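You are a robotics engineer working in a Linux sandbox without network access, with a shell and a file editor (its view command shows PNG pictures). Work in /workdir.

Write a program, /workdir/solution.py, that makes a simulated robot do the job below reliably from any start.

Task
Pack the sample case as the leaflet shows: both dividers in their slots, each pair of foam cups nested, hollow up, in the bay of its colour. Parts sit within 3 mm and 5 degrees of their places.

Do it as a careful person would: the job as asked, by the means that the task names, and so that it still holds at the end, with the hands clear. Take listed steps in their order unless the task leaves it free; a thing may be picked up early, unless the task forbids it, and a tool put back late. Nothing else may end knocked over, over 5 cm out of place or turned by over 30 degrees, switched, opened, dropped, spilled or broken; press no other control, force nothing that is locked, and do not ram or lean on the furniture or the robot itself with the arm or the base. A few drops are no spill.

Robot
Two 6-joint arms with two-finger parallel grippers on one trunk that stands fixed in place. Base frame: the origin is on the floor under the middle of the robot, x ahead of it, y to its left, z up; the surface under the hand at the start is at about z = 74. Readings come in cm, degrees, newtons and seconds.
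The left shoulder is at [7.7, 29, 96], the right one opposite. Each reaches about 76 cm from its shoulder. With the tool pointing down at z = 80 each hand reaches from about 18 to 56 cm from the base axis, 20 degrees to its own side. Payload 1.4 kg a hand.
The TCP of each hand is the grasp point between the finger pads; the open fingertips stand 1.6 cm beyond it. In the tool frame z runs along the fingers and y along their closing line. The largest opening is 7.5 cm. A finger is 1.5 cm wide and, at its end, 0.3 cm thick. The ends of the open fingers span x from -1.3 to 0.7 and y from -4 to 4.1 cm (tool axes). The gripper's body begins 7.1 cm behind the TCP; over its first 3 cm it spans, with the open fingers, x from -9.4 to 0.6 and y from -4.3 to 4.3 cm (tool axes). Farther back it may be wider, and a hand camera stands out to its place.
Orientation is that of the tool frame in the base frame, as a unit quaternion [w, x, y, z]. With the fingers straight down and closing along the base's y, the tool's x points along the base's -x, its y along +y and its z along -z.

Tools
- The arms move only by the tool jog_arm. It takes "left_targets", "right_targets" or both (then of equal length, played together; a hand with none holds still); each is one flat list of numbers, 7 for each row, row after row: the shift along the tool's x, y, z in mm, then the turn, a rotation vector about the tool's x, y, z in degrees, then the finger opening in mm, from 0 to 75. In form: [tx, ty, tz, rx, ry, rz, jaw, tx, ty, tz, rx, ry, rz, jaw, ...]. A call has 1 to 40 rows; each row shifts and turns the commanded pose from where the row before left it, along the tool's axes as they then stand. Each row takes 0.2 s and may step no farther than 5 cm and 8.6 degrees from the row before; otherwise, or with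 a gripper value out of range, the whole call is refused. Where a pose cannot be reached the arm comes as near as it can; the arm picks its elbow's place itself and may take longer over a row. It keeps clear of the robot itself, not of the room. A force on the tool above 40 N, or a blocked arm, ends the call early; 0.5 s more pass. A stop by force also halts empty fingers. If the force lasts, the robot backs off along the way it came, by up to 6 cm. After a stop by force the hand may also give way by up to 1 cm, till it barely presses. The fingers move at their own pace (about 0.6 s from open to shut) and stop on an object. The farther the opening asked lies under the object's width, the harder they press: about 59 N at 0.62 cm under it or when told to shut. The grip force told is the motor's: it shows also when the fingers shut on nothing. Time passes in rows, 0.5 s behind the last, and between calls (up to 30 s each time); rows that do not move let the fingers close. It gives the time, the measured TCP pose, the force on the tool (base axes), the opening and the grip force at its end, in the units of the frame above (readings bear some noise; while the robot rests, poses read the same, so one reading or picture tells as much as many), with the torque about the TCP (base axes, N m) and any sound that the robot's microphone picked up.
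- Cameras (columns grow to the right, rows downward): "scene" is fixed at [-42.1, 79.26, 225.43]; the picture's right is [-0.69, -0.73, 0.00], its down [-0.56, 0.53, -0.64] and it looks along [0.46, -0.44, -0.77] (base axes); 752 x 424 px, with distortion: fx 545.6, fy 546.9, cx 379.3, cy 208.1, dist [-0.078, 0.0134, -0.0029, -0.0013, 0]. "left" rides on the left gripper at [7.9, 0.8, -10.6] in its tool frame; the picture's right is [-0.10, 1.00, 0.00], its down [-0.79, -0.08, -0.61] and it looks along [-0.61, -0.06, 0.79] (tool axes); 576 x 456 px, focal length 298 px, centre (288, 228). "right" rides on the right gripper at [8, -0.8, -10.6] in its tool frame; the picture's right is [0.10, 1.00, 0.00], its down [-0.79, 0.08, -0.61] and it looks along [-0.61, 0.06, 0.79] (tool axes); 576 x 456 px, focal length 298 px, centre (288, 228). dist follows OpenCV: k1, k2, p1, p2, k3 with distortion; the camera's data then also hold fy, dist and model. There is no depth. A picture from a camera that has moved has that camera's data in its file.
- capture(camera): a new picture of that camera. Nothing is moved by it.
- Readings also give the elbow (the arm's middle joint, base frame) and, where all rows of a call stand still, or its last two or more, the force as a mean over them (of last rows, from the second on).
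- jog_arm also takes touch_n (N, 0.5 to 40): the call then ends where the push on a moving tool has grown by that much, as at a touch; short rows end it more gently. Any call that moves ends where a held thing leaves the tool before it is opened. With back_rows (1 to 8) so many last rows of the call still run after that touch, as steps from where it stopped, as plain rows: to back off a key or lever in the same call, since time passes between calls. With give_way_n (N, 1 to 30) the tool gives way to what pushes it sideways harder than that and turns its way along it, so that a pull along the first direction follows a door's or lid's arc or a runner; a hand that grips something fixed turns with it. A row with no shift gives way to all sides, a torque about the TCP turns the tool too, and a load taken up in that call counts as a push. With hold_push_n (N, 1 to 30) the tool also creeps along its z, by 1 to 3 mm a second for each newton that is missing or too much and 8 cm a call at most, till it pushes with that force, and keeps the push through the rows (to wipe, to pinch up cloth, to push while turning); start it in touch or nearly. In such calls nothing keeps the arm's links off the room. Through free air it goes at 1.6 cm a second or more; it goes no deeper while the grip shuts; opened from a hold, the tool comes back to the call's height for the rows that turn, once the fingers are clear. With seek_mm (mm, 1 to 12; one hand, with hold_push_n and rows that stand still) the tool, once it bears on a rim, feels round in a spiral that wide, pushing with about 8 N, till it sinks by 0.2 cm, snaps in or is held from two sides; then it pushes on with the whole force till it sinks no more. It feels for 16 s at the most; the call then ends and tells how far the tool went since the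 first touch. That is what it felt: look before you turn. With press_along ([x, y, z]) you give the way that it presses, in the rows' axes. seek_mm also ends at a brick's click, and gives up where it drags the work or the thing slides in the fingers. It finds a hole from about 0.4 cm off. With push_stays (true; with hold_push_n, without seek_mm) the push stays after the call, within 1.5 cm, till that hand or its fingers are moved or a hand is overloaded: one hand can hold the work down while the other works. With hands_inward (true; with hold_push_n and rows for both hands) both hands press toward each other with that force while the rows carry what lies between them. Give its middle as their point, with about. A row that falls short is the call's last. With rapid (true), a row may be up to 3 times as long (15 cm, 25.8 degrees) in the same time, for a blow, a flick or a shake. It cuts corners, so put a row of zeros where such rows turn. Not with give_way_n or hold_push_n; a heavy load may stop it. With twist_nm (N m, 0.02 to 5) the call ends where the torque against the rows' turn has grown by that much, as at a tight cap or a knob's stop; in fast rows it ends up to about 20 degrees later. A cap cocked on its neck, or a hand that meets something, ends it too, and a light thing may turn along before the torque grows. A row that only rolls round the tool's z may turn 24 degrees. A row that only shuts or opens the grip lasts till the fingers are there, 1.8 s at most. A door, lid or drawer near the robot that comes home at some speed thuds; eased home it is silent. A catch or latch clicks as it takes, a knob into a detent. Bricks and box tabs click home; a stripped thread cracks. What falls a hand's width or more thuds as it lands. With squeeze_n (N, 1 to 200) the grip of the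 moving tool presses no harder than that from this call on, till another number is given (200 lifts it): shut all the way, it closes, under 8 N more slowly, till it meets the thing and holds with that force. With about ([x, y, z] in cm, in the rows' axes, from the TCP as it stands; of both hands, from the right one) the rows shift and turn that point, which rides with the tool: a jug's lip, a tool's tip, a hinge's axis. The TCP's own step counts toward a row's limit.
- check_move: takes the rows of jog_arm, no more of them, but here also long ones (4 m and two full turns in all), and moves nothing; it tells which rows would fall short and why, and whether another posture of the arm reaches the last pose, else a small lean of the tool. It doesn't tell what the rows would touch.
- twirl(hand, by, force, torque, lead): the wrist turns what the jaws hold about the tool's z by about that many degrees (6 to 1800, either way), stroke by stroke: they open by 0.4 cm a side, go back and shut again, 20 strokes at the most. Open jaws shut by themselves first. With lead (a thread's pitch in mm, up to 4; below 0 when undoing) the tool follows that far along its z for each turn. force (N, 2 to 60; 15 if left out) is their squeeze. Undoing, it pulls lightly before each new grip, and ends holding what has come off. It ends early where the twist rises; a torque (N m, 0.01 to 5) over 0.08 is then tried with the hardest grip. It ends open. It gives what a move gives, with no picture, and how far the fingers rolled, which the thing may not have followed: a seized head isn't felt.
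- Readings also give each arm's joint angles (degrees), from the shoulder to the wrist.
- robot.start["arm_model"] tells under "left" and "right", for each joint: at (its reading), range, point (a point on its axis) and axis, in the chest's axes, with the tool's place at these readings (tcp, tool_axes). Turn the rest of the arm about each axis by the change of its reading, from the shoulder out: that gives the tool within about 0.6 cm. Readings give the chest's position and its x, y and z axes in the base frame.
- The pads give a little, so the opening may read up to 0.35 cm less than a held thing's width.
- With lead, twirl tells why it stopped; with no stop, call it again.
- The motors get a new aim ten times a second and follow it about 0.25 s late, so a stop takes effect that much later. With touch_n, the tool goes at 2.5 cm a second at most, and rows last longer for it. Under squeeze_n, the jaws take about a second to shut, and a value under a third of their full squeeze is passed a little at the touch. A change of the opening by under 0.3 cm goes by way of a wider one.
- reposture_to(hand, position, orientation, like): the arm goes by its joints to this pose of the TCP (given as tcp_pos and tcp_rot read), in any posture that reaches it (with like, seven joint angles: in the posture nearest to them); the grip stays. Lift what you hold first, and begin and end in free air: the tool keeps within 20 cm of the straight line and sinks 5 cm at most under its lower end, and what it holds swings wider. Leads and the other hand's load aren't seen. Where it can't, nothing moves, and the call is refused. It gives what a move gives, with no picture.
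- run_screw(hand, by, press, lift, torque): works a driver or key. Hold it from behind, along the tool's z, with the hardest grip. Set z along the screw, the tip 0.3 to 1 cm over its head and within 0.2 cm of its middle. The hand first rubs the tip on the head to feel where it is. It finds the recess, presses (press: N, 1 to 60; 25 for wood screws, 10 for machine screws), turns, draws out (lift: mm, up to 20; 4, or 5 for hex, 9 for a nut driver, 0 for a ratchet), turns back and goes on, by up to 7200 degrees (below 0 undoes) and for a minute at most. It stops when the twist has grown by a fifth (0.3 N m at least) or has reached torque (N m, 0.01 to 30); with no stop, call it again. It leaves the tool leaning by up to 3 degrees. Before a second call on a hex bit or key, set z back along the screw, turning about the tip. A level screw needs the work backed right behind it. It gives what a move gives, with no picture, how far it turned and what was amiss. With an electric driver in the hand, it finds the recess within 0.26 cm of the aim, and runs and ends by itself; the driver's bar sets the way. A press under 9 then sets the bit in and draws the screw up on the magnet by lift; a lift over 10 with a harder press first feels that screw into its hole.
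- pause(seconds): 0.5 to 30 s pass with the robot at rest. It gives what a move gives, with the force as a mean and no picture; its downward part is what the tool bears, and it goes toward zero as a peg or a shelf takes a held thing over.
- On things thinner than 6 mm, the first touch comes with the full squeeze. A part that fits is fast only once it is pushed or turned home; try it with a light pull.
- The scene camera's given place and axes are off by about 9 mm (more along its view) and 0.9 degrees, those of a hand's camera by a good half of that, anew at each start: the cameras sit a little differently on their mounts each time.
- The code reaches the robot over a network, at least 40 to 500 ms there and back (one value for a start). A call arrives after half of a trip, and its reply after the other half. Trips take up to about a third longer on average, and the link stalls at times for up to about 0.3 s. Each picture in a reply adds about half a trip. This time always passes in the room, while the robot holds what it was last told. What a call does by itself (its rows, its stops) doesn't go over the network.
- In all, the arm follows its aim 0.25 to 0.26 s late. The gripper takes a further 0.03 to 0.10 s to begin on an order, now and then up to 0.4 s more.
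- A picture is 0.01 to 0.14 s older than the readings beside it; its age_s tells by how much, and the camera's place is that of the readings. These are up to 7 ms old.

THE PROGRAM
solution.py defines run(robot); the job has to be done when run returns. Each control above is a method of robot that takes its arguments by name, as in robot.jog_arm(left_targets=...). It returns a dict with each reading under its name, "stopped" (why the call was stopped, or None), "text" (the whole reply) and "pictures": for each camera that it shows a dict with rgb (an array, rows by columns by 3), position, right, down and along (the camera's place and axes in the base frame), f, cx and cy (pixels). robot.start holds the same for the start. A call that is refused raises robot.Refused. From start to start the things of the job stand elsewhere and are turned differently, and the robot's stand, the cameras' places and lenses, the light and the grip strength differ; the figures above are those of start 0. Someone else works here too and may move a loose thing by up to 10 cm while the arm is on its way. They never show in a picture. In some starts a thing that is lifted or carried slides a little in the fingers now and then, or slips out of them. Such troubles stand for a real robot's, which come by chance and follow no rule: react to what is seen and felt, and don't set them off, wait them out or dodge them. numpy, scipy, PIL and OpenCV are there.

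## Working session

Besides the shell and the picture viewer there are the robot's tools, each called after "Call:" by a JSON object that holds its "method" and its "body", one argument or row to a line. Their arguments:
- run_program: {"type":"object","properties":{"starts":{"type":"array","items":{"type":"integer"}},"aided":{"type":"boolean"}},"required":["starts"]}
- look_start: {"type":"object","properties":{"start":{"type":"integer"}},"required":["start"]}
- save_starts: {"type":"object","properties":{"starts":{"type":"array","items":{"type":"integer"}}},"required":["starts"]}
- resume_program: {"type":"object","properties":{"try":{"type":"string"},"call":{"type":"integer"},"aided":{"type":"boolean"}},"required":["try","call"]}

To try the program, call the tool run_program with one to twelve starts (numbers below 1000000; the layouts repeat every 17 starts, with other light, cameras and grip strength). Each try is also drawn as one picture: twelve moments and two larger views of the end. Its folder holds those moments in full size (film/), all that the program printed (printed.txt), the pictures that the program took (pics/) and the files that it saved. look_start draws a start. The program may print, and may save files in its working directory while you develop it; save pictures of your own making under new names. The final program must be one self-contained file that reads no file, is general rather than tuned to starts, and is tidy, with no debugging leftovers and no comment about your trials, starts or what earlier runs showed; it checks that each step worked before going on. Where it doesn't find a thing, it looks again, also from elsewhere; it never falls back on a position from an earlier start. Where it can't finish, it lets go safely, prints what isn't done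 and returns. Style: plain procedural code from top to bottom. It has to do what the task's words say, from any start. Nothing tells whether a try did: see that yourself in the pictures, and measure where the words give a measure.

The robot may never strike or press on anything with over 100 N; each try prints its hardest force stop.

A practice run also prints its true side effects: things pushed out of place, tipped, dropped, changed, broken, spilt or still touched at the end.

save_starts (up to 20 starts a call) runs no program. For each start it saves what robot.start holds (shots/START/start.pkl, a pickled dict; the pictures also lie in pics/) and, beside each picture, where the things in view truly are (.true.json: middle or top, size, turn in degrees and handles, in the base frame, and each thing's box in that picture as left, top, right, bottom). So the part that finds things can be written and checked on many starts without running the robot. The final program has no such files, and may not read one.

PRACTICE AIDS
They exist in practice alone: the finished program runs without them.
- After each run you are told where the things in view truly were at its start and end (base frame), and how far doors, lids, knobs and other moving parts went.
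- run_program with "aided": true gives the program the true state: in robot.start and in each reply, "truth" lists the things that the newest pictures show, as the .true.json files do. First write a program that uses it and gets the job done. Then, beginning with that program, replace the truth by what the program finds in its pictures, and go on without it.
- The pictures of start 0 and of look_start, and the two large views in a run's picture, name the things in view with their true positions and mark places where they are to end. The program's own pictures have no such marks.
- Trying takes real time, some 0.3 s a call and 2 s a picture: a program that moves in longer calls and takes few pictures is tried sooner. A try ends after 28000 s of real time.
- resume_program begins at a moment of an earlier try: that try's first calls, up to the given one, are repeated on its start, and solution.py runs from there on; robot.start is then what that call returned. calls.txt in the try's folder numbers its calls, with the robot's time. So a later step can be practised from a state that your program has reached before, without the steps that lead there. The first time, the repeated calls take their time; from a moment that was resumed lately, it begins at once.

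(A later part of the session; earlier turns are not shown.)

```bash
cd /workdir/dev; ls -la; cat build.sh; cat p1_math.py p2_move.py p3_shapes.py
```

```text
total 216
drwxr-xr-x 3 agent agent  4096 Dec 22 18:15 .
drwxr-xr-x 9 agent agent  4096 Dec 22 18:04 ..
-rw-r--r-- 1 agent agent  3825 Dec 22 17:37 base.py
-rwxr-xr-x 1 agent agent   105 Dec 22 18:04 build.sh
-rw-r--r-- 1 agent agent   674 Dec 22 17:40 data.py
-rw-r--r-- 1 agent agent  1053 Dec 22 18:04 dbg.py
-rw-r--r-- 1 agent agent   660 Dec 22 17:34 e1.py
-rw-r--r-- 1 agent agent  1801 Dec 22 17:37 e2.py
-rw-r--r-- 1 agent agent  5203 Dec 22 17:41 edge.py
-rw-r--r-- 1 agent agent  2456 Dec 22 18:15 lib.py
-rw-r--r-- 1 agent agent   808 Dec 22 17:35 mont.py
-rw-r--r-- 1 agent agent  2099 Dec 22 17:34 move.py
drwxr-xr-x 2 agent agent  4096 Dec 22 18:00 old
-rw-r--r-- 1 agent agent  8817 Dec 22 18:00 p1_math.py
-rw-r--r-- 1 agent agent  2624 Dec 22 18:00 p2_move.py
-rw-r--r-- 1 agent agent  3136 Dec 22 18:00 p3_shapes.py
-rw-r--r-- 1 agent agent 10451 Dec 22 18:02 p4_see.py
-rw-r--r-- 1 agent agent  7605 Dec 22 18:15 p5_plan.py
-rw-r--r-- 1 agent agent  4840 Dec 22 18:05 p6_calib.py
-rw-r--r-- 1 agent agent  6330 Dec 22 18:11 p7_find.py
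-rw-r--r-- 1 agent agent  4203 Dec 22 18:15 p8_grip.py
-rw-r--r-- 1 agent agent   333 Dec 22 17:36 t1.py
-rw-r--r-- 1 agent agent  1491 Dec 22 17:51 t10.py
-rw-r--r-- 1 agent agent  2687 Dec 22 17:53 t11.py
-rw-r--r-- 1 agent agent  4381 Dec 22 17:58 t12.py
-rw-r--r-- 1 agent agent   604 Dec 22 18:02 t13.py
-rw-r--r-- 1 agent agent   425 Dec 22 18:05 t14.py
-rw-r--r-- 1 agent agent  1038 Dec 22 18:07 t15.py
-rw-r--r-- 1 agent agent   982 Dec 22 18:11 t16.py
-rw-r--r-- 1 agent agent   855 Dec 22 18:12 t17.py
-rw-r--r-- 1 agent agent  1114 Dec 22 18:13 t18.py
-rw-r--r-- 1 agent agent   695 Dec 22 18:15 t19.py
-rw-r--r-- 1 agent agent  1100 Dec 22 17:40 t2.py
-rw-r--r-- 1 agent agent  1412 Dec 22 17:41 t3.py
-rw-r--r-- 1 agent agent  1965 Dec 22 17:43 t4.py
-rw-r--r-- 1 agent agent  1578 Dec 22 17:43 t5.py
-rw-r--r-- 1 agent agent  1105 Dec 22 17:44 t6.py
-rw-r--r-- 1 agent agent   891 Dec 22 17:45 t7.py
-rw-r--r-- 1 agent agent  1238 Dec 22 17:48 t8.py
-rw-r--r-- 1 agent agent  1024 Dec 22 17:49 t9.py
-rw-r--r-- 1 agent agent  2603 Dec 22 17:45 x3.py
-rw-r--r-- 1 agent agent  1815 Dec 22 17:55 x4.py
-rw-r--r-- 1 agent agent   574 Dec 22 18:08 x5.py
#!/bin/bash
cd /workdir/dev; cat p[0-9]_*.py "$@" > ../solution.py; python3 -m py_compile ../solution.py
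"""Pack the sample case: two crossed dividers, then a nested pair of foam cups in each bay.

Lengths are in cm and angles in degrees. Poses are 4 x 4 matrices in the robot's base frame, with z counted from the
board. Most pose functions take whole arrays of poses.
"""
import itertools

import cv2
import numpy as np
from scipy.optimize import least_squares
from scipy.spatial.transform import Rotation

HANDS = ('left', 'right')
UP = np.array([0.0, 0.0, 1.0])
BOARD_HEIGHT = 74.8


class Trouble(Exception):
    """A step could not be done as planned."""


# ---------------------------------------------------------------- poses

def length(v):
    return np.linalg.norm(v, axis=-1)


def unit(v):
    return np.asarray(v, float) / (length(v)[..., None] + 1e-12)


def wrap(angle, half=180.0):
    return (angle + half) % (2 * half) - half


def stack(*columns):
    return np.stack(np.broadcast_arrays(*columns), axis=-1).astype(float)


def grid(*values):
    """Every combination of the values, as one array for each."""
    return [a.ravel() for a in np.meshgrid(*values, indexing='ij')]


def turn(x=0.0, y=0.0, z=0.0):
    """Pose that turns by the rotation vector (x, y, z)."""
    v = np.radians(stack(x, y, z))
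    return pose(Rotation.from_rotvec(v.reshape(-1, 3)).as_matrix().reshape(v.shape + (3,)))


def shift(x=0.0, y=0.0, z=0.0):
    return pose(np.eye(3), stack(x, y, z))


def pose(R, p=(0, 0, 0)):
    R, p = np.asarray(R, float), np.asarray(p, float)
    T = np.zeros(np.broadcast_shapes(R.shape[:-2], p.shape[:-1]) + (4, 4))
    T[..., :3, :3], T[..., :3, 3], T[..., 3, 3] = R, p, 1
    return T


def inverse(T):
    return np.linalg.inv(T)


def apply(T, points):
    origin = T[:3, 3] if T.ndim == 2 else T[..., None, :3, 3]
    return np.asarray(points, float) @ T[..., :3, :3].swapaxes(-1, -2) + origin


def nudged(T, step):
    """T shifted by step[:3] and turned about its own origin by step[3:], in the outer frame's axes."""
    step = np.asarray(step, float)
    R = turn(*np.moveaxis(step[..., 3:], -1, 0))[..., :3, :3]
    return pose(R @ T[..., :3, :3], T[..., :3, 3] + step[..., :3])


def offset(T, origin):
    """The step for which nudged(origin, step) is T."""
    R = T[..., :3, :3] @ origin[..., :3, :3].swapaxes(-1, -2)
    angles = np.degrees(Rotation.from_matrix(R.reshape(-1, 3, 3)).as_rotvec()).reshape(R.shape[:-1])
    return np.concatenate([T[..., :3, 3] - origin[..., :3, 3], angles], axis=-1)


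def apart(A, B):
    """Distance and angle between two poses."""
    step = offset(A, B)
    return length(step[..., :3]), length(step[..., 3:])


def square(R):
    u, _, vt = np.linalg.svd(np.asarray(R, float))
    return u @ vt


def heading(T):
    return np.degrees(np.arctan2(T[..., 1, 0] - T[..., 0, 1], T[..., 0, 0] + T[..., 1, 1]))


def tilt_of(T):
    return np.degrees(np.arccos(np.clip(T[..., 2, 2], -1, 1)))


def levelled(T, z=0.0):
    return shift(T[0, 3], T[1, 3], z) @ turn(z=heading(T))


def tool_at(x, y, z, yaw=0.0, pitch=0.0):
    """Fingers down, with the camera looking toward the heading yaw; pitch swings the fingers that way."""
    return shift(x, y, z) @ turn(z=yaw) @ turn(y=180 - np.asarray(pitch))


# ---------------------------------------------------------------- the arms

# What an arm's readings miss: joint zeros (6), place and tilt of its base (5), sag of the wrist (2) and the camera's
# seat (6), with the spreads to expect before anything is seen.
FLAW_USUAL = np.array([0, 0.6, 0, 0, 0, 0, 0, 0, 0.1, 0, -0.7, 0.4, 0.75, 0, 0, 0, 0, 0, 0])
FLAW_SPREAD = np.array([1.5, 1, 1, 3.5, 2.5, 2.5, 1.5, 1.5, 1.5, 0.7, 0.7, 0.2, 0.2, 0.5, 0.5, 0.5, 0.6, 0.6, 0.6])


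def read_pose(reply, hand):
    w, x, y, z = reply[hand + '_tcp_rot']
    return pose(Rotation.from_quat([x, y, z, w]).as_matrix(), reply[hand + '_tcp_pos'] - BOARD_HEIGHT * UP)


def camera_pose(picture):
    axes = square(np.array([picture['right'], picture['down'], picture['along']]).T)
    return pose(axes, picture['position'] - BOARD_HEIGHT * UP)


def make_arm(robot, hand):
    """Link lengths and joint limits from the arm model, and the arm's state."""
    start = robot.start
    model = start['arm_model'][hand]
    joints = [0, 1, 3, 4, 5, 6]
    chest = start['chest position'] - BOARD_HEIGHT * UP
    point = np.array(model['point'], float)[joints] + chest
    axis = np.array(model['axis'], float)[joints]
    tool = pose(square(np.array(model['tool_axes']).T), model['tcp'] + chest)
    wrist = point[4] + axis[4] * ((point[5] - point[4]) @ axis[4])
    side = unit(axis[1])
    arm = dict(robot=robot, hand=hand, side=1 if hand == 'left' else -1,
               base=np.r_[point[0, :2], point[1, 2]], reach=(point[1] - point[0]) @ np.cross(side, UP),
               links=length([point[2] - point[1], point[3] - point[2], wrist - point[3]]),
               wrist=apply(inverse(tool), wrist), flaws=FLAW_USUAL.copy(), read=read_pose(start, hand),
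               jaw=75.0, width=start[hand + '_gripper_width'], thing=None, held=None)
    sign = np.sign([axis[0, 2], 1, 1, 1, axis[4] @ np.cross(wrist - point[3], side), -axis[5] @ tool[:3, 2]])
    zero = np.array(model['at'])[joints] - sign * posture(arm, tool)
    arm['limits'] = np.sort((np.array(model['range'])[joints] - zero[:, None]) * sign[:, None], axis=1)
    arm['limits'][2, 0] = max(arm['limits'][2, 0], 15)
    arm['seat'] = inverse(arm['read']) @ camera_pose(start['pictures'][hand])
    return arm


def posture(arm, T):
    """Joint angles (base, shoulder, elbow, wrist pitch, wrist yaw, roll) for a tool pose as it is read."""
    R = T[..., :3, :3]
    wrist = T[..., :3, 3] + R @ arm['wrist'] - arm['base']
    upper, fore, last = arm['links']
    swing = np.arctan2(wrist[..., 1], wrist[..., 0])
    local = np.cos(swing)[..., None] * R[..., 0, :] + np.sin(swing)[..., None] * R[..., 1, :]
    across = np.cos(swing)[..., None] * R[..., 1, :] - np.sin(swing)[..., None] * R[..., 0, :]
    pitch = np.arctan2(local[..., 2], R[..., 2, 2]) % (2 * np.pi)
    back = np.cos(pitch)[..., None] * local - np.sin(pitch)[..., None] * R[..., 2, :]
    r = length(wrist[..., :2]) - arm['reach'] - last * np.sin(pitch)
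    h = wrist[..., 2] - last * np.cos(pitch)
    elbow = np.arccos(np.clip((r * r + h * h - upper ** 2 - fore ** 2) / (2 * upper * fore), -1, 1))
    shoulder = np.arctan2(r, h) - np.arctan2(fore * np.sin(elbow), upper + fore * np.cos(elbow))
    return wrap(np.degrees(stack(swing, shoulder, elbow, pitch - shoulder - elbow,
                                 np.arcsin(np.clip(across[..., 2], -1, 1)), np.arctan2(back[..., 1], back[..., 0]))))


def skeleton(arm, q):
    """At joint angles q: the tool pose, the places of elbow, forearm's end and wrist, and the two wrist axes."""
    q = np.radians(q)
    out = stack(np.cos(q[..., 0]), np.sin(q[..., 0]), 0)
    side = stack(-out[..., 1], out[..., 0], 0)
    angles = np.cumsum(q[..., 1:4], axis=-1)[..., None]
    links = np.sin(angles) * out[..., None, :] + np.cos(angles) * UP
    places = (arm['base'] + arm['reach'] * out)[..., None, :] + np.cumsum(links * arm['links'][:, None], axis=-2)
    last, yaw, roll = links[..., 2, :], q[..., 4:5], q[..., 5:6]
    back = np.cross(side, last)
    y = np.cos(yaw) * side - np.sin(yaw) * last
    R = np.stack([np.cos(roll) * back - np.sin(roll) * y, np.sin(roll) * back + np.cos(roll) * y,
                  np.cos(yaw) * last + np.sin(yaw) * side], axis=-1)
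    return pose(R, places[..., 2, :] - R @ arm['wrist']), places, np.stack([side, -back], axis=-2)


def joint_room(arm, read):
    """Degrees left to the nearest joint limit; below zero where the pose cannot be reached."""
    q = posture(arm, read)
    return np.minimum(q - arm['limits'][:, 0], arm['limits'][:, 1] - q).min(-1)


def mounting(arm):
    return nudged(pose(np.eye(3), arm['base']), np.r_[arm['flaws'][6:11], 0]) @ pose(np.eye(3), -arm['base'])


def true_tool(arm, read=None):
    """Where the tool really is when it is read at the given pose (by default: now)."""
    read = arm['read'] if read is None else read
    q = posture(arm, read)
    _, places, axes = skeleton(arm, q)
    lever = apply(read, [[-3.5, 0, -11]]) - places[..., 1:, :]
    q[..., 3:5] += 0.1 * arm['flaws'][11:13] * np.cross(lever, axes)[..., 2]
    return mounting(arm) @ skeleton(arm, q + arm['flaws'][:6])[0]


def camera_seat(arm):
    """The camera's true pose in the tool frame."""
    return nudged(np.eye(4), arm['flaws'][13:]) @ arm['seat']


def reading_for(arm, T):
    """The pose that is read when the tool really is at T."""
    wanted = posture(arm, inverse(mounting(arm)) @ T)
    q = wanted - arm['flaws'][:6]
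    q = q + wanted - posture(arm, inverse(mounting(arm)) @ true_tool(arm, skeleton(arm, q)[0]))
    return np.where((wanted[..., 2] > 10)[..., None, None], skeleton(arm, q)[0], shift(z=500))


# ---------------------------------------------------------------- moving

def jog(arm, path=(), jaw=None, rest=0, **options):
    """Play poses (as they are to be read) as rows, counted from the present reading. Tells why it stopped, if so."""
    hand = arm['hand']
    if jaw is not None:
        arm['jaw'] = float(jaw)
    poses = np.array([arm['read'], *path])
    if len(path) and joint_room(arm, poses[1:]).min() < min(0.0, joint_room(arm, poses[0]) - 0.5):
        raise Trouble('a pose is out of reach')
    poses = np.concatenate([poses, poses[[-1] * rest]])
    rows = offset(inverse(poses[:-1]) @ poses[1:], np.eye(4)) * [10, 10, 10, 1, 1, 1]
    rows = np.c_[rows, np.full(len(rows), arm['jaw'])]
    for k in range(0, len(rows), 40):
        reply = arm['robot'].jog_arm(**{hand + '_targets': rows[k:k + 40].ravel().tolist()}, **options)
        arm.update(read=read_pose(reply, hand), width=reply[hand + '_gripper_width'])
        if reply['stopped']:
            return reply['stopped']
    return None


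def straight(A, B, step=1.5):
    """Poses along the straight way from A to B, B included."""
    distance, angle = apart(A, B)
    count = int(np.ceil(max(distance / step, angle / min(3 * step, 6), 1)))
    return nudged(A, np.arange(1, count + 1)[:, None] / count * offset(B, A))


def sweep(arm, postures, step=3.0):
    """Poses that lead evenly through the given joint angles, gently at both ends."""
    fine = np.vstack([np.linspace(a, b, 20) for a, b in zip(postures, postures[1:])])
    poses = skeleton(arm, fine)[0]
    distance, angle = apart(poses[1:], poses[:-1])
    gone = np.r_[0, np.cumsum(np.maximum(distance / step, angle / (2.2 * step)) + 1e-6)]
    speed = np.ones(int(np.ceil(gone[-1])) + 1)
    speed[[0, -1]] = 0.5
    marks = np.cumsum(speed) / speed.sum() * gone[-1]
    return skeleton(arm, stack(*[np.interp(marks, gone, joint) for joint in fine.T]))[0]


def slide(arm, T, step=1.5, **options):
    """Move the true tool straight to T."""
    return jog(arm, reading_for(arm, straight(true_tool(arm), T, step)), **options)


def settle(arm, T, within=0.06, lever=8.0, tries=5):
    """Work against the joints' friction until the true tool rests at T; errors of angle count at the given lever."""
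    for gain in np.linspace(0.9, 0.6, tries):
        miss = offset(reading_for(arm, T), arm['read'])
        if max(length(miss[:3]), np.radians(length(miss[3:])) * lever) < within:
            return
        jog(arm, straight(arm['read'], nudged(arm['read'], gain * miss), 1.0), rest=1)


def set_jaw(arm, opening, **options):
    jog(arm, jaw=opening, rest=3, **options)


# ---------------------------------------------------------------- shapes
# The case's frame lies under its middle, x pointing away from the robot. A cup's lies under its foot, x along the
# stripe. A divider's lies at its middle, x along it and z upward as it is packed.

CASE_OUT, CASE_IN, CASE_TOP, FLOOR = 11.8, 11.4, 5.0, 0.42
BAY, CARD, DISC, DISC_SHIFT = 5.79, 4.51, 3.07, 1.09
BAYS = BAY * stack(*grid([1, -1], [1, -1]), 0)
WALLS = [(turn(z=90 * k) @ shift(11.6, 0, 2.5), np.array([0.2, CASE_OUT, 2.5])) for k in range(4)]
PLATE = np.array([11.25, 0.15, 2.2])
CUP_OUTSIDE = np.array([[1.06, -0.05], [2.78, 0.66], [3.98, 1.68], [4.82, 2.91], [5.01, 3.69]])
CUP_INSIDE = np.array([[0.0, 0.6], [1.43, 0.65], [2.7, 1.17], [3.9, 2.12], [4.87, 3.47]])
CUP_RADIUS, CUP_TOP = CUP_OUTSIDE[-1]
CUP_BALL, STRIPE, NESTED = 5.42, 0.5, 0.73
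# Sections of a finger: z, its two edges in x, and its inner and outer face beyond the jaws' opening.
FINGER = np.array([[1.5, -0.35, 0.62, 0.0, 0.2], [-1.3, -3.2, 0.62, 0.1, 0.65], [-3.5, -5.8, 0.62, 0.2, 1.6],
                   [-4.7, -9.7, 0.62, 0.25, 2.15], [-6.0, -9.9, 0.62, 0.3, 2.4]])
TIP = FINGER[0, 0]


def ring(radius, z, count):
    a = np.arange(count) * 2 * np.pi / count
    return stack(radius * np.cos(a), radius * np.sin(a), z)


def corners(half):
    return stack(*grid([-1, 1], [-1, 1], [-1, 1])) * half


def edge(a, b, side, step=0.5):
    """Samples of a straight edge as rows of point, direction, and the way to its marked (bright or inner) side."""
    a, b = np.asarray(a, float), np.asarray(b, float)
    n = max(1, int(length(b - a) / step))
    t = (np.arange(n)[:, None] + 0.5) / n
    return np.c_[a + t * (b - a), np.tile(unit(b - a), (n, 1)), np.tile(side, (n, 1))]


def moved_edges(T, edges):
    R = T[:3, :3]
    return np.c_[apply(T, edges[:, :3]), edges[:, 3:6] @ R.T, edges[:, 6:9] @ R.T]


def fourfold(edges):
    return np.vstack([moved_edges(turn(z=90 * k), edges) for k in range(4)])


def floor_edges():
    """The borders of the four cards in the case and of the colour discs on them."""
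    card = fourfold(edge([CARD, -4.2, 0], [CARD, 4.2, 0], [-1, 0, 0]))
    out = ring(1, 0, 32)
    disc = np.c_[DISC * out + [DISC_SHIFT, 0, 0], np.cross(UP, out), out]
    return np.vstack([moved_edges(shift(x, y, FLOOR + 0.04), np.vstack([card, disc])) for x, y, _ in BAYS])


def finger_section(z, width, side):
    """The four corners of a finger's cross-section at tool height z."""
    x0, x1, inner, outer = [np.interp(-z, -FINGER[:, 0], FINGER[:, k]) for k in range(1, 5)]
    return np.array([[x, side * (width / 2 + y), z] for x in (x0, x1) for y in (inner, outer)])


FLOOR_EDGES = floor_edges()
RIM_EDGES = fourfold(np.vstack([edge([CASE_OUT, -11.3, CASE_TOP], [CASE_OUT, 11.3, CASE_TOP], [-1, 0, 0]),
                                edge([CASE_IN, -11, CASE_TOP], [CASE_IN, 11, CASE_TOP], [1, 0, 0])]))
CUP_HULL = np.vstack([ring(r, z, int(7 * r) * 2) for r, z in CUP_OUTSIDE])
SKIN = {'cup': np.vstack([ring(r, z, int(5 * r)) for r, z in CUP_OUTSIDE[[0, 2, 4]]]),
        'divider': stack(*grid(np.linspace(-1, 1, 24), [0], [-1, 0, 1])) * PLATE}
```

```bash
cd /workdir/dev; cat p4_see.py p5_plan.py
```

```text
# ---------------------------------------------------------------- pictures

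GREY = np.ones(3) / 3
COLOUR_AXES = np.array([GREY, [1.0, -1.0, 0.0], [0.4, 0.4, -0.8]])


def project(view, points):
    c = apply(inverse(view['pose']), points)
    return c[..., :2] / np.maximum(c[..., 2:], 0.5) * view['f'] + view['centre']


def sample(image, uv):
    flat = np.asarray(uv, np.float32).reshape(-1, uv.shape[-2], 2)
    values = cv2.remap(image, flat[..., 0], flat[..., 1], cv2.INTER_LINEAR, borderMode=cv2.BORDER_REPLICATE)
    return values.reshape(uv.shape[:-1] + image.shape[2:])


def make_view(world, arm, picture):
    """A hand camera's picture with its true pose and the mask of the pixels that the hands leave free."""
    read = camera_pose(picture) @ inverse(arm['seat'])
    view = dict(image=cv2.GaussianBlur(picture['rgb'].astype(np.float32), (0, 0), 0.7), f=picture['f'], read=read,
                centre=np.array([picture['cx'], picture['cy']]) - 0.5, pose=true_tool(arm, read) @ camera_seat(arm))
    mask = np.zeros(picture['rgb'].shape[:2], np.uint8)
    mask[[0, -1]] = mask[:, [0, -1]] = 1
    for each in world['arms']:
        T = true_tool(each, read if each is arm else None)
        pieces = [np.vstack([finger_section(z, each['width'], side) for z in pair])
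                  for side in (-1, 1) for pair in zip(FINGER[:-1, 0], FINGER[1:, 0])]
        pieces.append(corners([5.3, 4.6, 2.3]) + [-4.6, 0, -8])
        for piece in pieces:
            points = apply(T, piece)
            if each is arm or apply(inverse(view['pose']), points)[:, 2].min() > 2:
                cv2.fillConvexPoly(mask, cv2.convexHull(np.round(project(view, points)).astype(np.int32)), 1)
    view['free'] = (1 - cv2.dilate(mask, np.ones((7, 7), np.uint8))).astype(np.float32)
    return view


def look(world, arm):
    return make_view(world, arm, arm['robot'].capture(camera=arm['hand'])['pictures'][arm['hand']])


def place_of(thing):
    """Where a thing is taken to be now; it may ride with a hand or with the case."""
    carrier = thing['carrier']
    if carrier is None:
        return thing['pose']
    return (true_tool(carrier) if 'hand' in carrier else carrier['pose']) @ thing['pose']


def put(thing, T, carrier=None):
    thing.update(carrier=carrier, pose=np.eye(4))
    thing['pose'] = inverse(place_of(thing)) @ T


def solids(world, without=()):
    """The known things as boxes (pose, half size) and cups (pose)."""
    case = world['case']
    boxes = [] if case['pose'] is None else [(case['pose'] @ T, half) for T, half in WALLS]
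    things = [t for t in world['things'] if t['pose'] is not None and not any(t is other for other in without)]
    boxes += [(place_of(t), PLATE) for t in things if t['kind'] == 'divider']
    return boxes, [place_of(t) for t in things if t['kind'] == 'cup']


def in_sight(view, points, boxes=(), cups=()):
    """Which points are in the picture, and not behind a hand, a box or a cup."""
    eye = view['pose'][:3, 3]
    seen = ((points - eye) @ view['pose'][:3, 2] > 2) & (sample(view['free'], project(view, points)) > 0.9)
    for T, half in boxes:
        a = apply(inverse(T), points)
        t = (np.array([-1, 1])[:, None, None] * (half - 0.03) - a) / (apply(inverse(T), eye) - a + 1e-9)
        near, far = t.min(0).max(1), t.max(0).min(1)
        seen &= (near > far) | (far < 0) | (near > 1)
    for T in cups:
        a = apply(inverse(T), points)
        d = apply(inverse(T), eye) - a + 1e-9
        for radius, z in CUP_OUTSIDE[1:]:
            t = (z - a[:, 2]) / d[:, 2]
            seen &= (t < 0) | (t > 1) | (length(a[:, :2] + t[:, None] * d[:, :2]) > radius + 0.15)
    return seen


def tone(rgb):
    """Brightness (logarithmic) and two tints, scaled so that shading counts little."""
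    c = rgb @ COLOUR_AXES.T
    return np.concatenate([0.5 * np.log(c[..., :1] + 20), 1.5 * c[..., 1:] / (c[..., :1] + 30)], axis=-1)


def match_edges(view, edges, reach, key=None, inside=None):
    """The picture's edge next to each sample: a rise of the colour mix `key` toward the marked side, or else any
    change of colour, the more readily where the marked side has the tone `inside`."""
    uv = project(view, edges[:, :3])
    along = unit(project(view, edges[:, :3] + 0.01 * edges[:, 3:6]) - uv)
    normal = np.c_[-along[:, 1], along[:, 0]]
    normal[((project(view, edges[:, :3] + 0.01 * edges[:, 6:9]) - uv) * normal).sum(1) < 0] *= -1
    s = np.arange(-reach - 2, reach + 2.01, 0.5)
    line = uv[:, None] + s[:, None] * normal[:, None]
    profile = sum(sample(view['image'], line + k * along[:, None]) for k in (-1.2, 0, 1.2)) / 3
    slope = (profile[:, 2:] - profile[:, :-2]) / (profile.mean((1, 2))[:, None, None] + 20)
    slope = length(slope @ COLOUR_AXES.T) if key is None else slope @ key
    before, here, after = slope[:, 2:-4], slope[:, 3:-3], slope[:, 4:-2]
    s = s[4:-4]
    score = np.sqrt(np.clip(here, 0, 0.1)) * ((here >= after) & (here > before) & (here > 0.015))
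    score = score * np.exp(-(s / reach) ** 2)
    if inside is not None:
        score = score / (1 + (length(tone(profile[:, 8:]) - inside) / 0.2) ** 2)
    i, k = np.arange(len(uv)), score.argmax(1)
    a, b, c = before[i, k], here[i, k], after[i, k]
    return s[k] + 0.25 * (a - c) / np.minimum(a - 2 * b + c, -1e-6), normal, score[i, k] > 0


def loose(distance, angle):
    """Weight that lets a pose stray by about these cm and degrees (numbers or triples)."""
    return np.diag(1 / np.r_[np.broadcast_to(distance, 3), np.broadcast_to(angle, 3)])


def fit_edges(T, views, outline, reaches, weight, expected=None):
    """Refine the pose T so that outline(T, view, reach), a list of (edges, key, inside), lies on the pictures' edges.
    `weight` ties it to the expected pose. Gives the pose, the share and count of samples met, and the information."""
    expected = T if expected is None else expected
    tie = weight.T @ weight
    for reach in reaches:
        slopes, misses, total = [np.zeros((0, 6))], [np.zeros(0)], 0
        for view in views:
            for edges, key, inside in outline(T, view, reach):
                if not len(edges):
                    continue
                total += len(edges)
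                miss, normal, good = match_edges(view, edges, reach, key, inside)
                points, normal = edges[good, :3], normal[good]
                c = apply(inverse(view['pose']), points)
                pull = np.c_[normal, -(normal * c[:, :2]).sum(1) / c[:, 2]] * view['f'] / c[:, 2:]
                pull = pull @ view['pose'][:3, :3].T
                slopes.append(np.c_[pull, np.radians(np.cross(points - T[:3, 3], pull))])
                misses.append(miss[good])
        slopes, misses, step = np.vstack(slopes), np.concatenate(misses), np.zeros(6)
        for scale in np.array([0.5, 0.35, 0.25, 0.2, 0.2]) * max(reach, 2.5):
            trust = 1 / (1 + ((misses - slopes @ step) / scale) ** 2) / max(1, reach / 3) ** 2
            information = slopes.T @ (slopes * trust[:, None])
            step = np.linalg.solve(information + tie, slopes.T @ (trust * misses) + tie @ offset(expected, T))
        T = nudged(T, step)
    count = int((np.abs(misses - slopes @ step) < 0.6).sum())
    return dict(pose=T, share=count / max(total, 1), count=count, information=information)


def search(view, layers, yaws, count, span=48, cell=0.4):
    """The likeliest level poses (z = 0) of a shape, given as layers of edges that each lie at one height."""
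    slopes = [cv2.Sobel(tone(view['image']).astype(np.float32), -1, *order) / 8 for order in ((1, 0), (0, 1))]
    ahead = view['pose'][:3, 3] + 25 * view['pose'][:3, :3] @ [0, -0.4, 1]
    steps = np.arange(-span, span, cell)
    x, y = np.meshgrid(ahead[0] + steps, ahead[1] + steps)
    scores = np.zeros((len(yaws),) + x.shape, np.float32)
    for edges in layers:
        points = stack(x, y, edges[0, 2])
        uv = project(view, points)
        du, dv = [sample(slope, uv) for slope in slopes]
        gx, gy = [du * d[..., :1] + dv * d[..., 1:] for d in np.gradient(uv, axis=(1, 0))]
        power = (du ** 2 + dv ** 2).sum(-1)
        field = ((gx + 1j * gy) ** 2).sum(-1) / ((gx ** 2 + gy ** 2).sum(-1) + 1e-12) * power / (power + 0.012 ** 2)
        field *= sample(view['free'], uv) * ((points - view['pose'][:3, 3]) @ view['pose'][:3, 2] > 5)
        for score, yaw in zip(scores, yaws):
            turned = moved_edges(turn(z=yaw), edges)
            middle = int(np.abs(turned[:, :2]).max() / cell) + 3
            kernel = np.zeros((2 * middle + 1,) * 2, complex)
            column, row = np.round(turned[:, :2].T / cell).astype(int) + middle
            np.add.at(kernel, (row, column), -(turned[:, 3] + 1j * turned[:, 4]) ** 2)
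            for part in (np.real, np.imag):
                score += cv2.filter2D(part(field).astype(np.float32), -1, cv2.GaussianBlur(part(kernel), (0, 0), 0.8))
    best, which, found = scores.max(0), scores.argmax(0), []
    for _ in range(count):
        k = np.unravel_index(best.argmax(), best.shape)
        found.append((float(best[k]), shift(x[k], y[k]) @ turn(z=yaws[which[k]])))
        best[np.hypot(x - x[k], y - y[k]) < 2] = -np.inf
    return found


# ---------------------------------------------------------------- the case

def fit_case(world, view, T, reaches, weight):
    def outline(T, view, reach):
        edges = moved_edges(T, np.vstack([FLOOR_EDGES, RIM_EDGES]))
        boxes, cups = solids(dict(world, case=dict(pose=None)))
        walls = [(T @ wall, half) for wall, half in WALLS]
        return [(edges[in_sight(view, edges[:, :3], boxes + walls, cups)], GREY, None)]
    return fit_edges(T, [view], outline, reaches, weight)


def search_case(world, view, aim_error):
    """The best fit of the case anywhere in the picture; the camera's aim may be off by aim_error degrees."""
    guesses = []
    for x, y in set(itertools.product((-aim_error, 0, aim_error), repeat=2)):
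        aimed = nudged(view['pose'], [0, 0, 0, x, y, 0])
        for score, T in search(dict(view, pose=aimed), [FLOOR_EDGES, RIM_EDGES], np.arange(-36, 37, 4), 3):
            guesses.append((score, view['pose'] @ inverse(aimed) @ T))
    guesses.sort(key=lambda guess: -guess[0])
    weight = loose([2, 2, 0.3 + aim_error], [0.5 + aim_error, 0.5 + aim_error, 4])
    fits = [fit_case(world, view, T, (10, 7, 5, 3, 2, 2), weight) for _, T in guesses[:5]]
    return max(fits, key=lambda fit: fit['count'] * fit['share'])


# ---------------------------------------------------------------- keeping clear

# Balls (x, y, z, radius) around the gripper's body, the wrist and the camera, in the tool frame.
HAND_BALLS = np.array([[x, y, z, 2.0] for x in (-8.4, -4.6, -0.9) for y in (-3.3, 0, 3.3) for z in (-7.6, -9)]
                      + [[-4.4, 0, -11.5, 4], [-4.4, 0, -14, 4], [-4.4, 0, -16.6, 4.5],
                         [2, 0, -11.5, 2], [5, 0, -11.5, 2], [8.3, 0, -11.2, 3]])
PLATFORM = (shift(4.3, 0, 7.9), np.array([12, 44, 3.2]))
# The space kept free for the leaflet behind the case and for the room's walls beside the table, from the case.
SURROUNDINGS = [(shift(13.5, 0, -0.8) @ turn(y=24) @ shift(10, 0, 14), np.array([10, 35, 17.5])),
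                (shift(0, 88, 0), np.array([90, 20, 90])), (shift(0, -88, 0), np.array([90, 20, 90]))]
CLUTTER_TOP = 5.5


def partner(world, arm):
    return next(each for each in world['arms'] if each is not arm)


def arm_balls(arm, T):
    """Centres and radii of balls that cover the hand's body and the arm's links at the true tool pose T."""
    _, places, axes = skeleton(arm, posture(arm, inverse(mounting(arm)) @ T))
    shares = np.array([[0, 0.5, 0.5], [0, 1, 0], [0.25, 0.75, 0], [0.5, 0.5, 0], [0.75, 0.25, 0], [1, 0, 0]])
    links = np.concatenate([shares @ places, places[..., 2:, :] + 4.2 * axes[..., 1:, :]], axis=-2)
    links = links @ mounting(arm)[:3, :3].T + mounting(arm)[:3, 3]
    return (np.concatenate([apply(T, HAND_BALLS[:, :3]), links], axis=-2),
            np.r_[HAND_BALLS[:, 3], 5, 5, 5, 5, 5, 6.5, 4.5])


def finger_points(width):
    heights = np.r_[np.arange(TIP, -1.6, -0.3), -2, -2.7, -3.5, -4.1, -4.7, -6]
    return np.vstack([finger_section(z, width, side) for z in heights for side in (-1, 1)])


def distance_to(points, boxes=(), cups=(), floor=0.0):
    """Signed distance from each point to the nearest solid; cups count as filled."""
    distance = points[..., 2] - floor
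    for T, half in boxes:
        out = np.abs(apply(inverse(T), points)) - half
        distance = np.minimum(distance, length(np.maximum(out, 0)) + np.minimum(out.max(-1), 0))
    for T in cups:
        local = apply(inverse(T), points)
        distance = np.minimum(distance, np.maximum(length(local - CUP_BALL * UP) - CUP_BALL, local[..., 2] - CUP_TOP))
    return distance


def clearance(world, arm, T, width, gripped=None, floor=0.0, load=None):
    """Least gap between the arm at each pose T and all that stands around. The fingers may touch the thing `gripped`;
    `load` are points in the tool frame that go along."""
    balls, radii = arm_balls(arm, T)
    fine = apply(T, finger_points(width) if load is None else np.vstack([finger_points(width), load]))
    fixed = [(world['platform'] @ PLATFORM[0], PLATFORM[1])] + [(world['home'] @ S, half) for S, half in SURROUNDINGS]
    boxes, cups = solids(world, [arm['thing'], gripped])
    gap = distance_to(fine, boxes + fixed, cups, floor).min(-1)
    boxes, cups = solids(world, [arm['thing']])
    gap = np.minimum(gap, (distance_to(balls, boxes + fixed, cups, floor) - radii).min(-1))
    # The robot itself shuns its platform by the readings, not by the true pose.
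    read = reading_for(arm, T)
    gap = np.minimum(gap, distance_to(apply(read, finger_points(width)[::3]), [PLATFORM], floor=-50).min(-1) + 0.3)
    as_read = distance_to(apply(read, HAND_BALLS[:, :3]), [PLATFORM], floor=-50) - HAND_BALLS[:, 3]
    return np.minimum(gap, as_read.min(-1) + 0.8)


def all_balls(arm, T):
    """Like arm_balls, with small balls on the fingers and on what they hold."""
    balls, radii = arm_balls(arm, T)
    points = finger_points(arm['width'])[::9]
    if arm['thing'] is not None:
        points = np.vstack([points, apply(arm['thing']['pose'], SKIN[arm['thing']['kind']][::2])])
    return np.concatenate([balls, apply(T, points)], axis=-2), np.r_[radii, np.ones(len(points))]


def partner_gap(world, arm, T):
    other = partner(world, arm)
    (near, radii), (far, far_radii) = all_balls(arm, T), all_balls(other, true_tool(other))
    return (length(near[..., None, :] - far) - radii[:, None] - far_radii).min((-1, -2)) - 2.5


def airborne_gap(world, arm, T):
    """Clearance of the arm with its load when it has to stay above everything on the table."""
    thing = arm['thing']
    load = None if thing is None else apply(thing['pose'], SKIN[thing['kind']])
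    gap = clearance(world, arm, T, max(arm['width'], 1), floor=CLUTTER_TOP, load=load)
    return np.minimum(gap, partner_gap(world, arm, T)) - world['doubt']


def effort(arm, reads):
    return length((posture(arm, reads) - posture(arm, arm['read'])) * [1, 1, 1, 0.6, 0.6, 0.4])


def route(world, arm, goal):
    """Poses that take the arm through free air to the pose `goal` as read, or None."""
    ends = posture(arm, np.array([arm['read'], goal]))
    needed = min(0.6, airborne_gap(world, arm, true_tool(arm, np.array([arm['read'], goal]))).min() - 0.1)
    random = np.random.default_rng(0)
    ways = [ends]
    for size in np.linspace(0.15, 1, 120):
        bend = size * (random.normal(size=6) * [10, 12, 15, 15, 15, 10] - [0, 20, 0, 0, 0, 0])
        inner = np.linspace(*ends, 7)[[1, 5]] + bend
        ways.append(np.vstack([ends[0], np.clip(inner, arm['limits'][:, 0] + 3, arm['limits'][:, 1] - 3), ends[1]]))
    for way in ways:
        path = sweep(arm, way)
        if airborne_gap(world, arm, true_tool(arm, path)).min() >= needed:
            return path
    return None


def travel(world, arm, choices, jaw=None):
    """Go through free air to the first of the true tool poses that there is a way to."""
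    for T in np.reshape(choices, (-1, 4, 4))[:4]:
        goal = reading_for(arm, T)
        path = route(world, arm, goal) if joint_room(arm, goal) > 0.5 else None
        if path is None:
            continue
        stopped = jog(arm, path, jaw, rest=1)
        distance, angle = apart(goal, arm['read'])
        if stopped or distance > 1.5 or angle > 4:
            raise Trouble(f"the {arm['hand']} arm did not get where it was sent")
        return T
    raise Trouble(f"no free way for the {arm['hand']} arm")


def best_first(world, arm, poses, penalty=0.0, room=5.0):
    """Those of the poses in free air that the arm can take, the cheapest first."""
    reads = reading_for(arm, poses)
    cost = penalty + effort(arm, reads) / 100
    order = np.argsort(np.where(joint_room(arm, reads) > room, cost, np.inf))[:(joint_room(arm, reads) > room).sum()]
    for k in range(0, len(order), 60):
        some = poses[order[k:k + 60]]
        free = airborne_gap(world, arm, some) > 0.7
        if free.any():
            return some[free]
    return poses[:0]


def viewpoints(arm, target, distance, slant, yaw, twist=0.0):
    """Tool poses that show the target in the free upper part of the picture, slanting from above toward yaw."""
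    ray = arm['seat'][:3, :3] @ unit([0, -0.4, 1])
    aimed = tool_at(*target, yaw, slant - np.degrees(np.arctan2(-ray[0], ray[2])))
    back = np.multiply.outer(distance, ray) + arm['seat'][:3, 3]
    return aimed @ turn(*np.multiply.outer(ray, twist)) @ pose(np.eye(3), -back)


def park(world, arm):
    """Fold the arm out to its own side, clear of the other one's work."""
    if arm.get('parked') is not arm['read']:
        x, y, z, pitch = grid([20, 24], [34, 38, 42, 46], [20, 23], [5, 15])
        poses = tool_at(x, arm['side'] * y, z, arm['side'] * 2 * (y - 34), pitch)
        travel(world, arm, best_first(world, arm, poses, -y))
        arm['parked'] = arm['read']


def take_over(world, arm):
    park(world, partner(world, arm))
```

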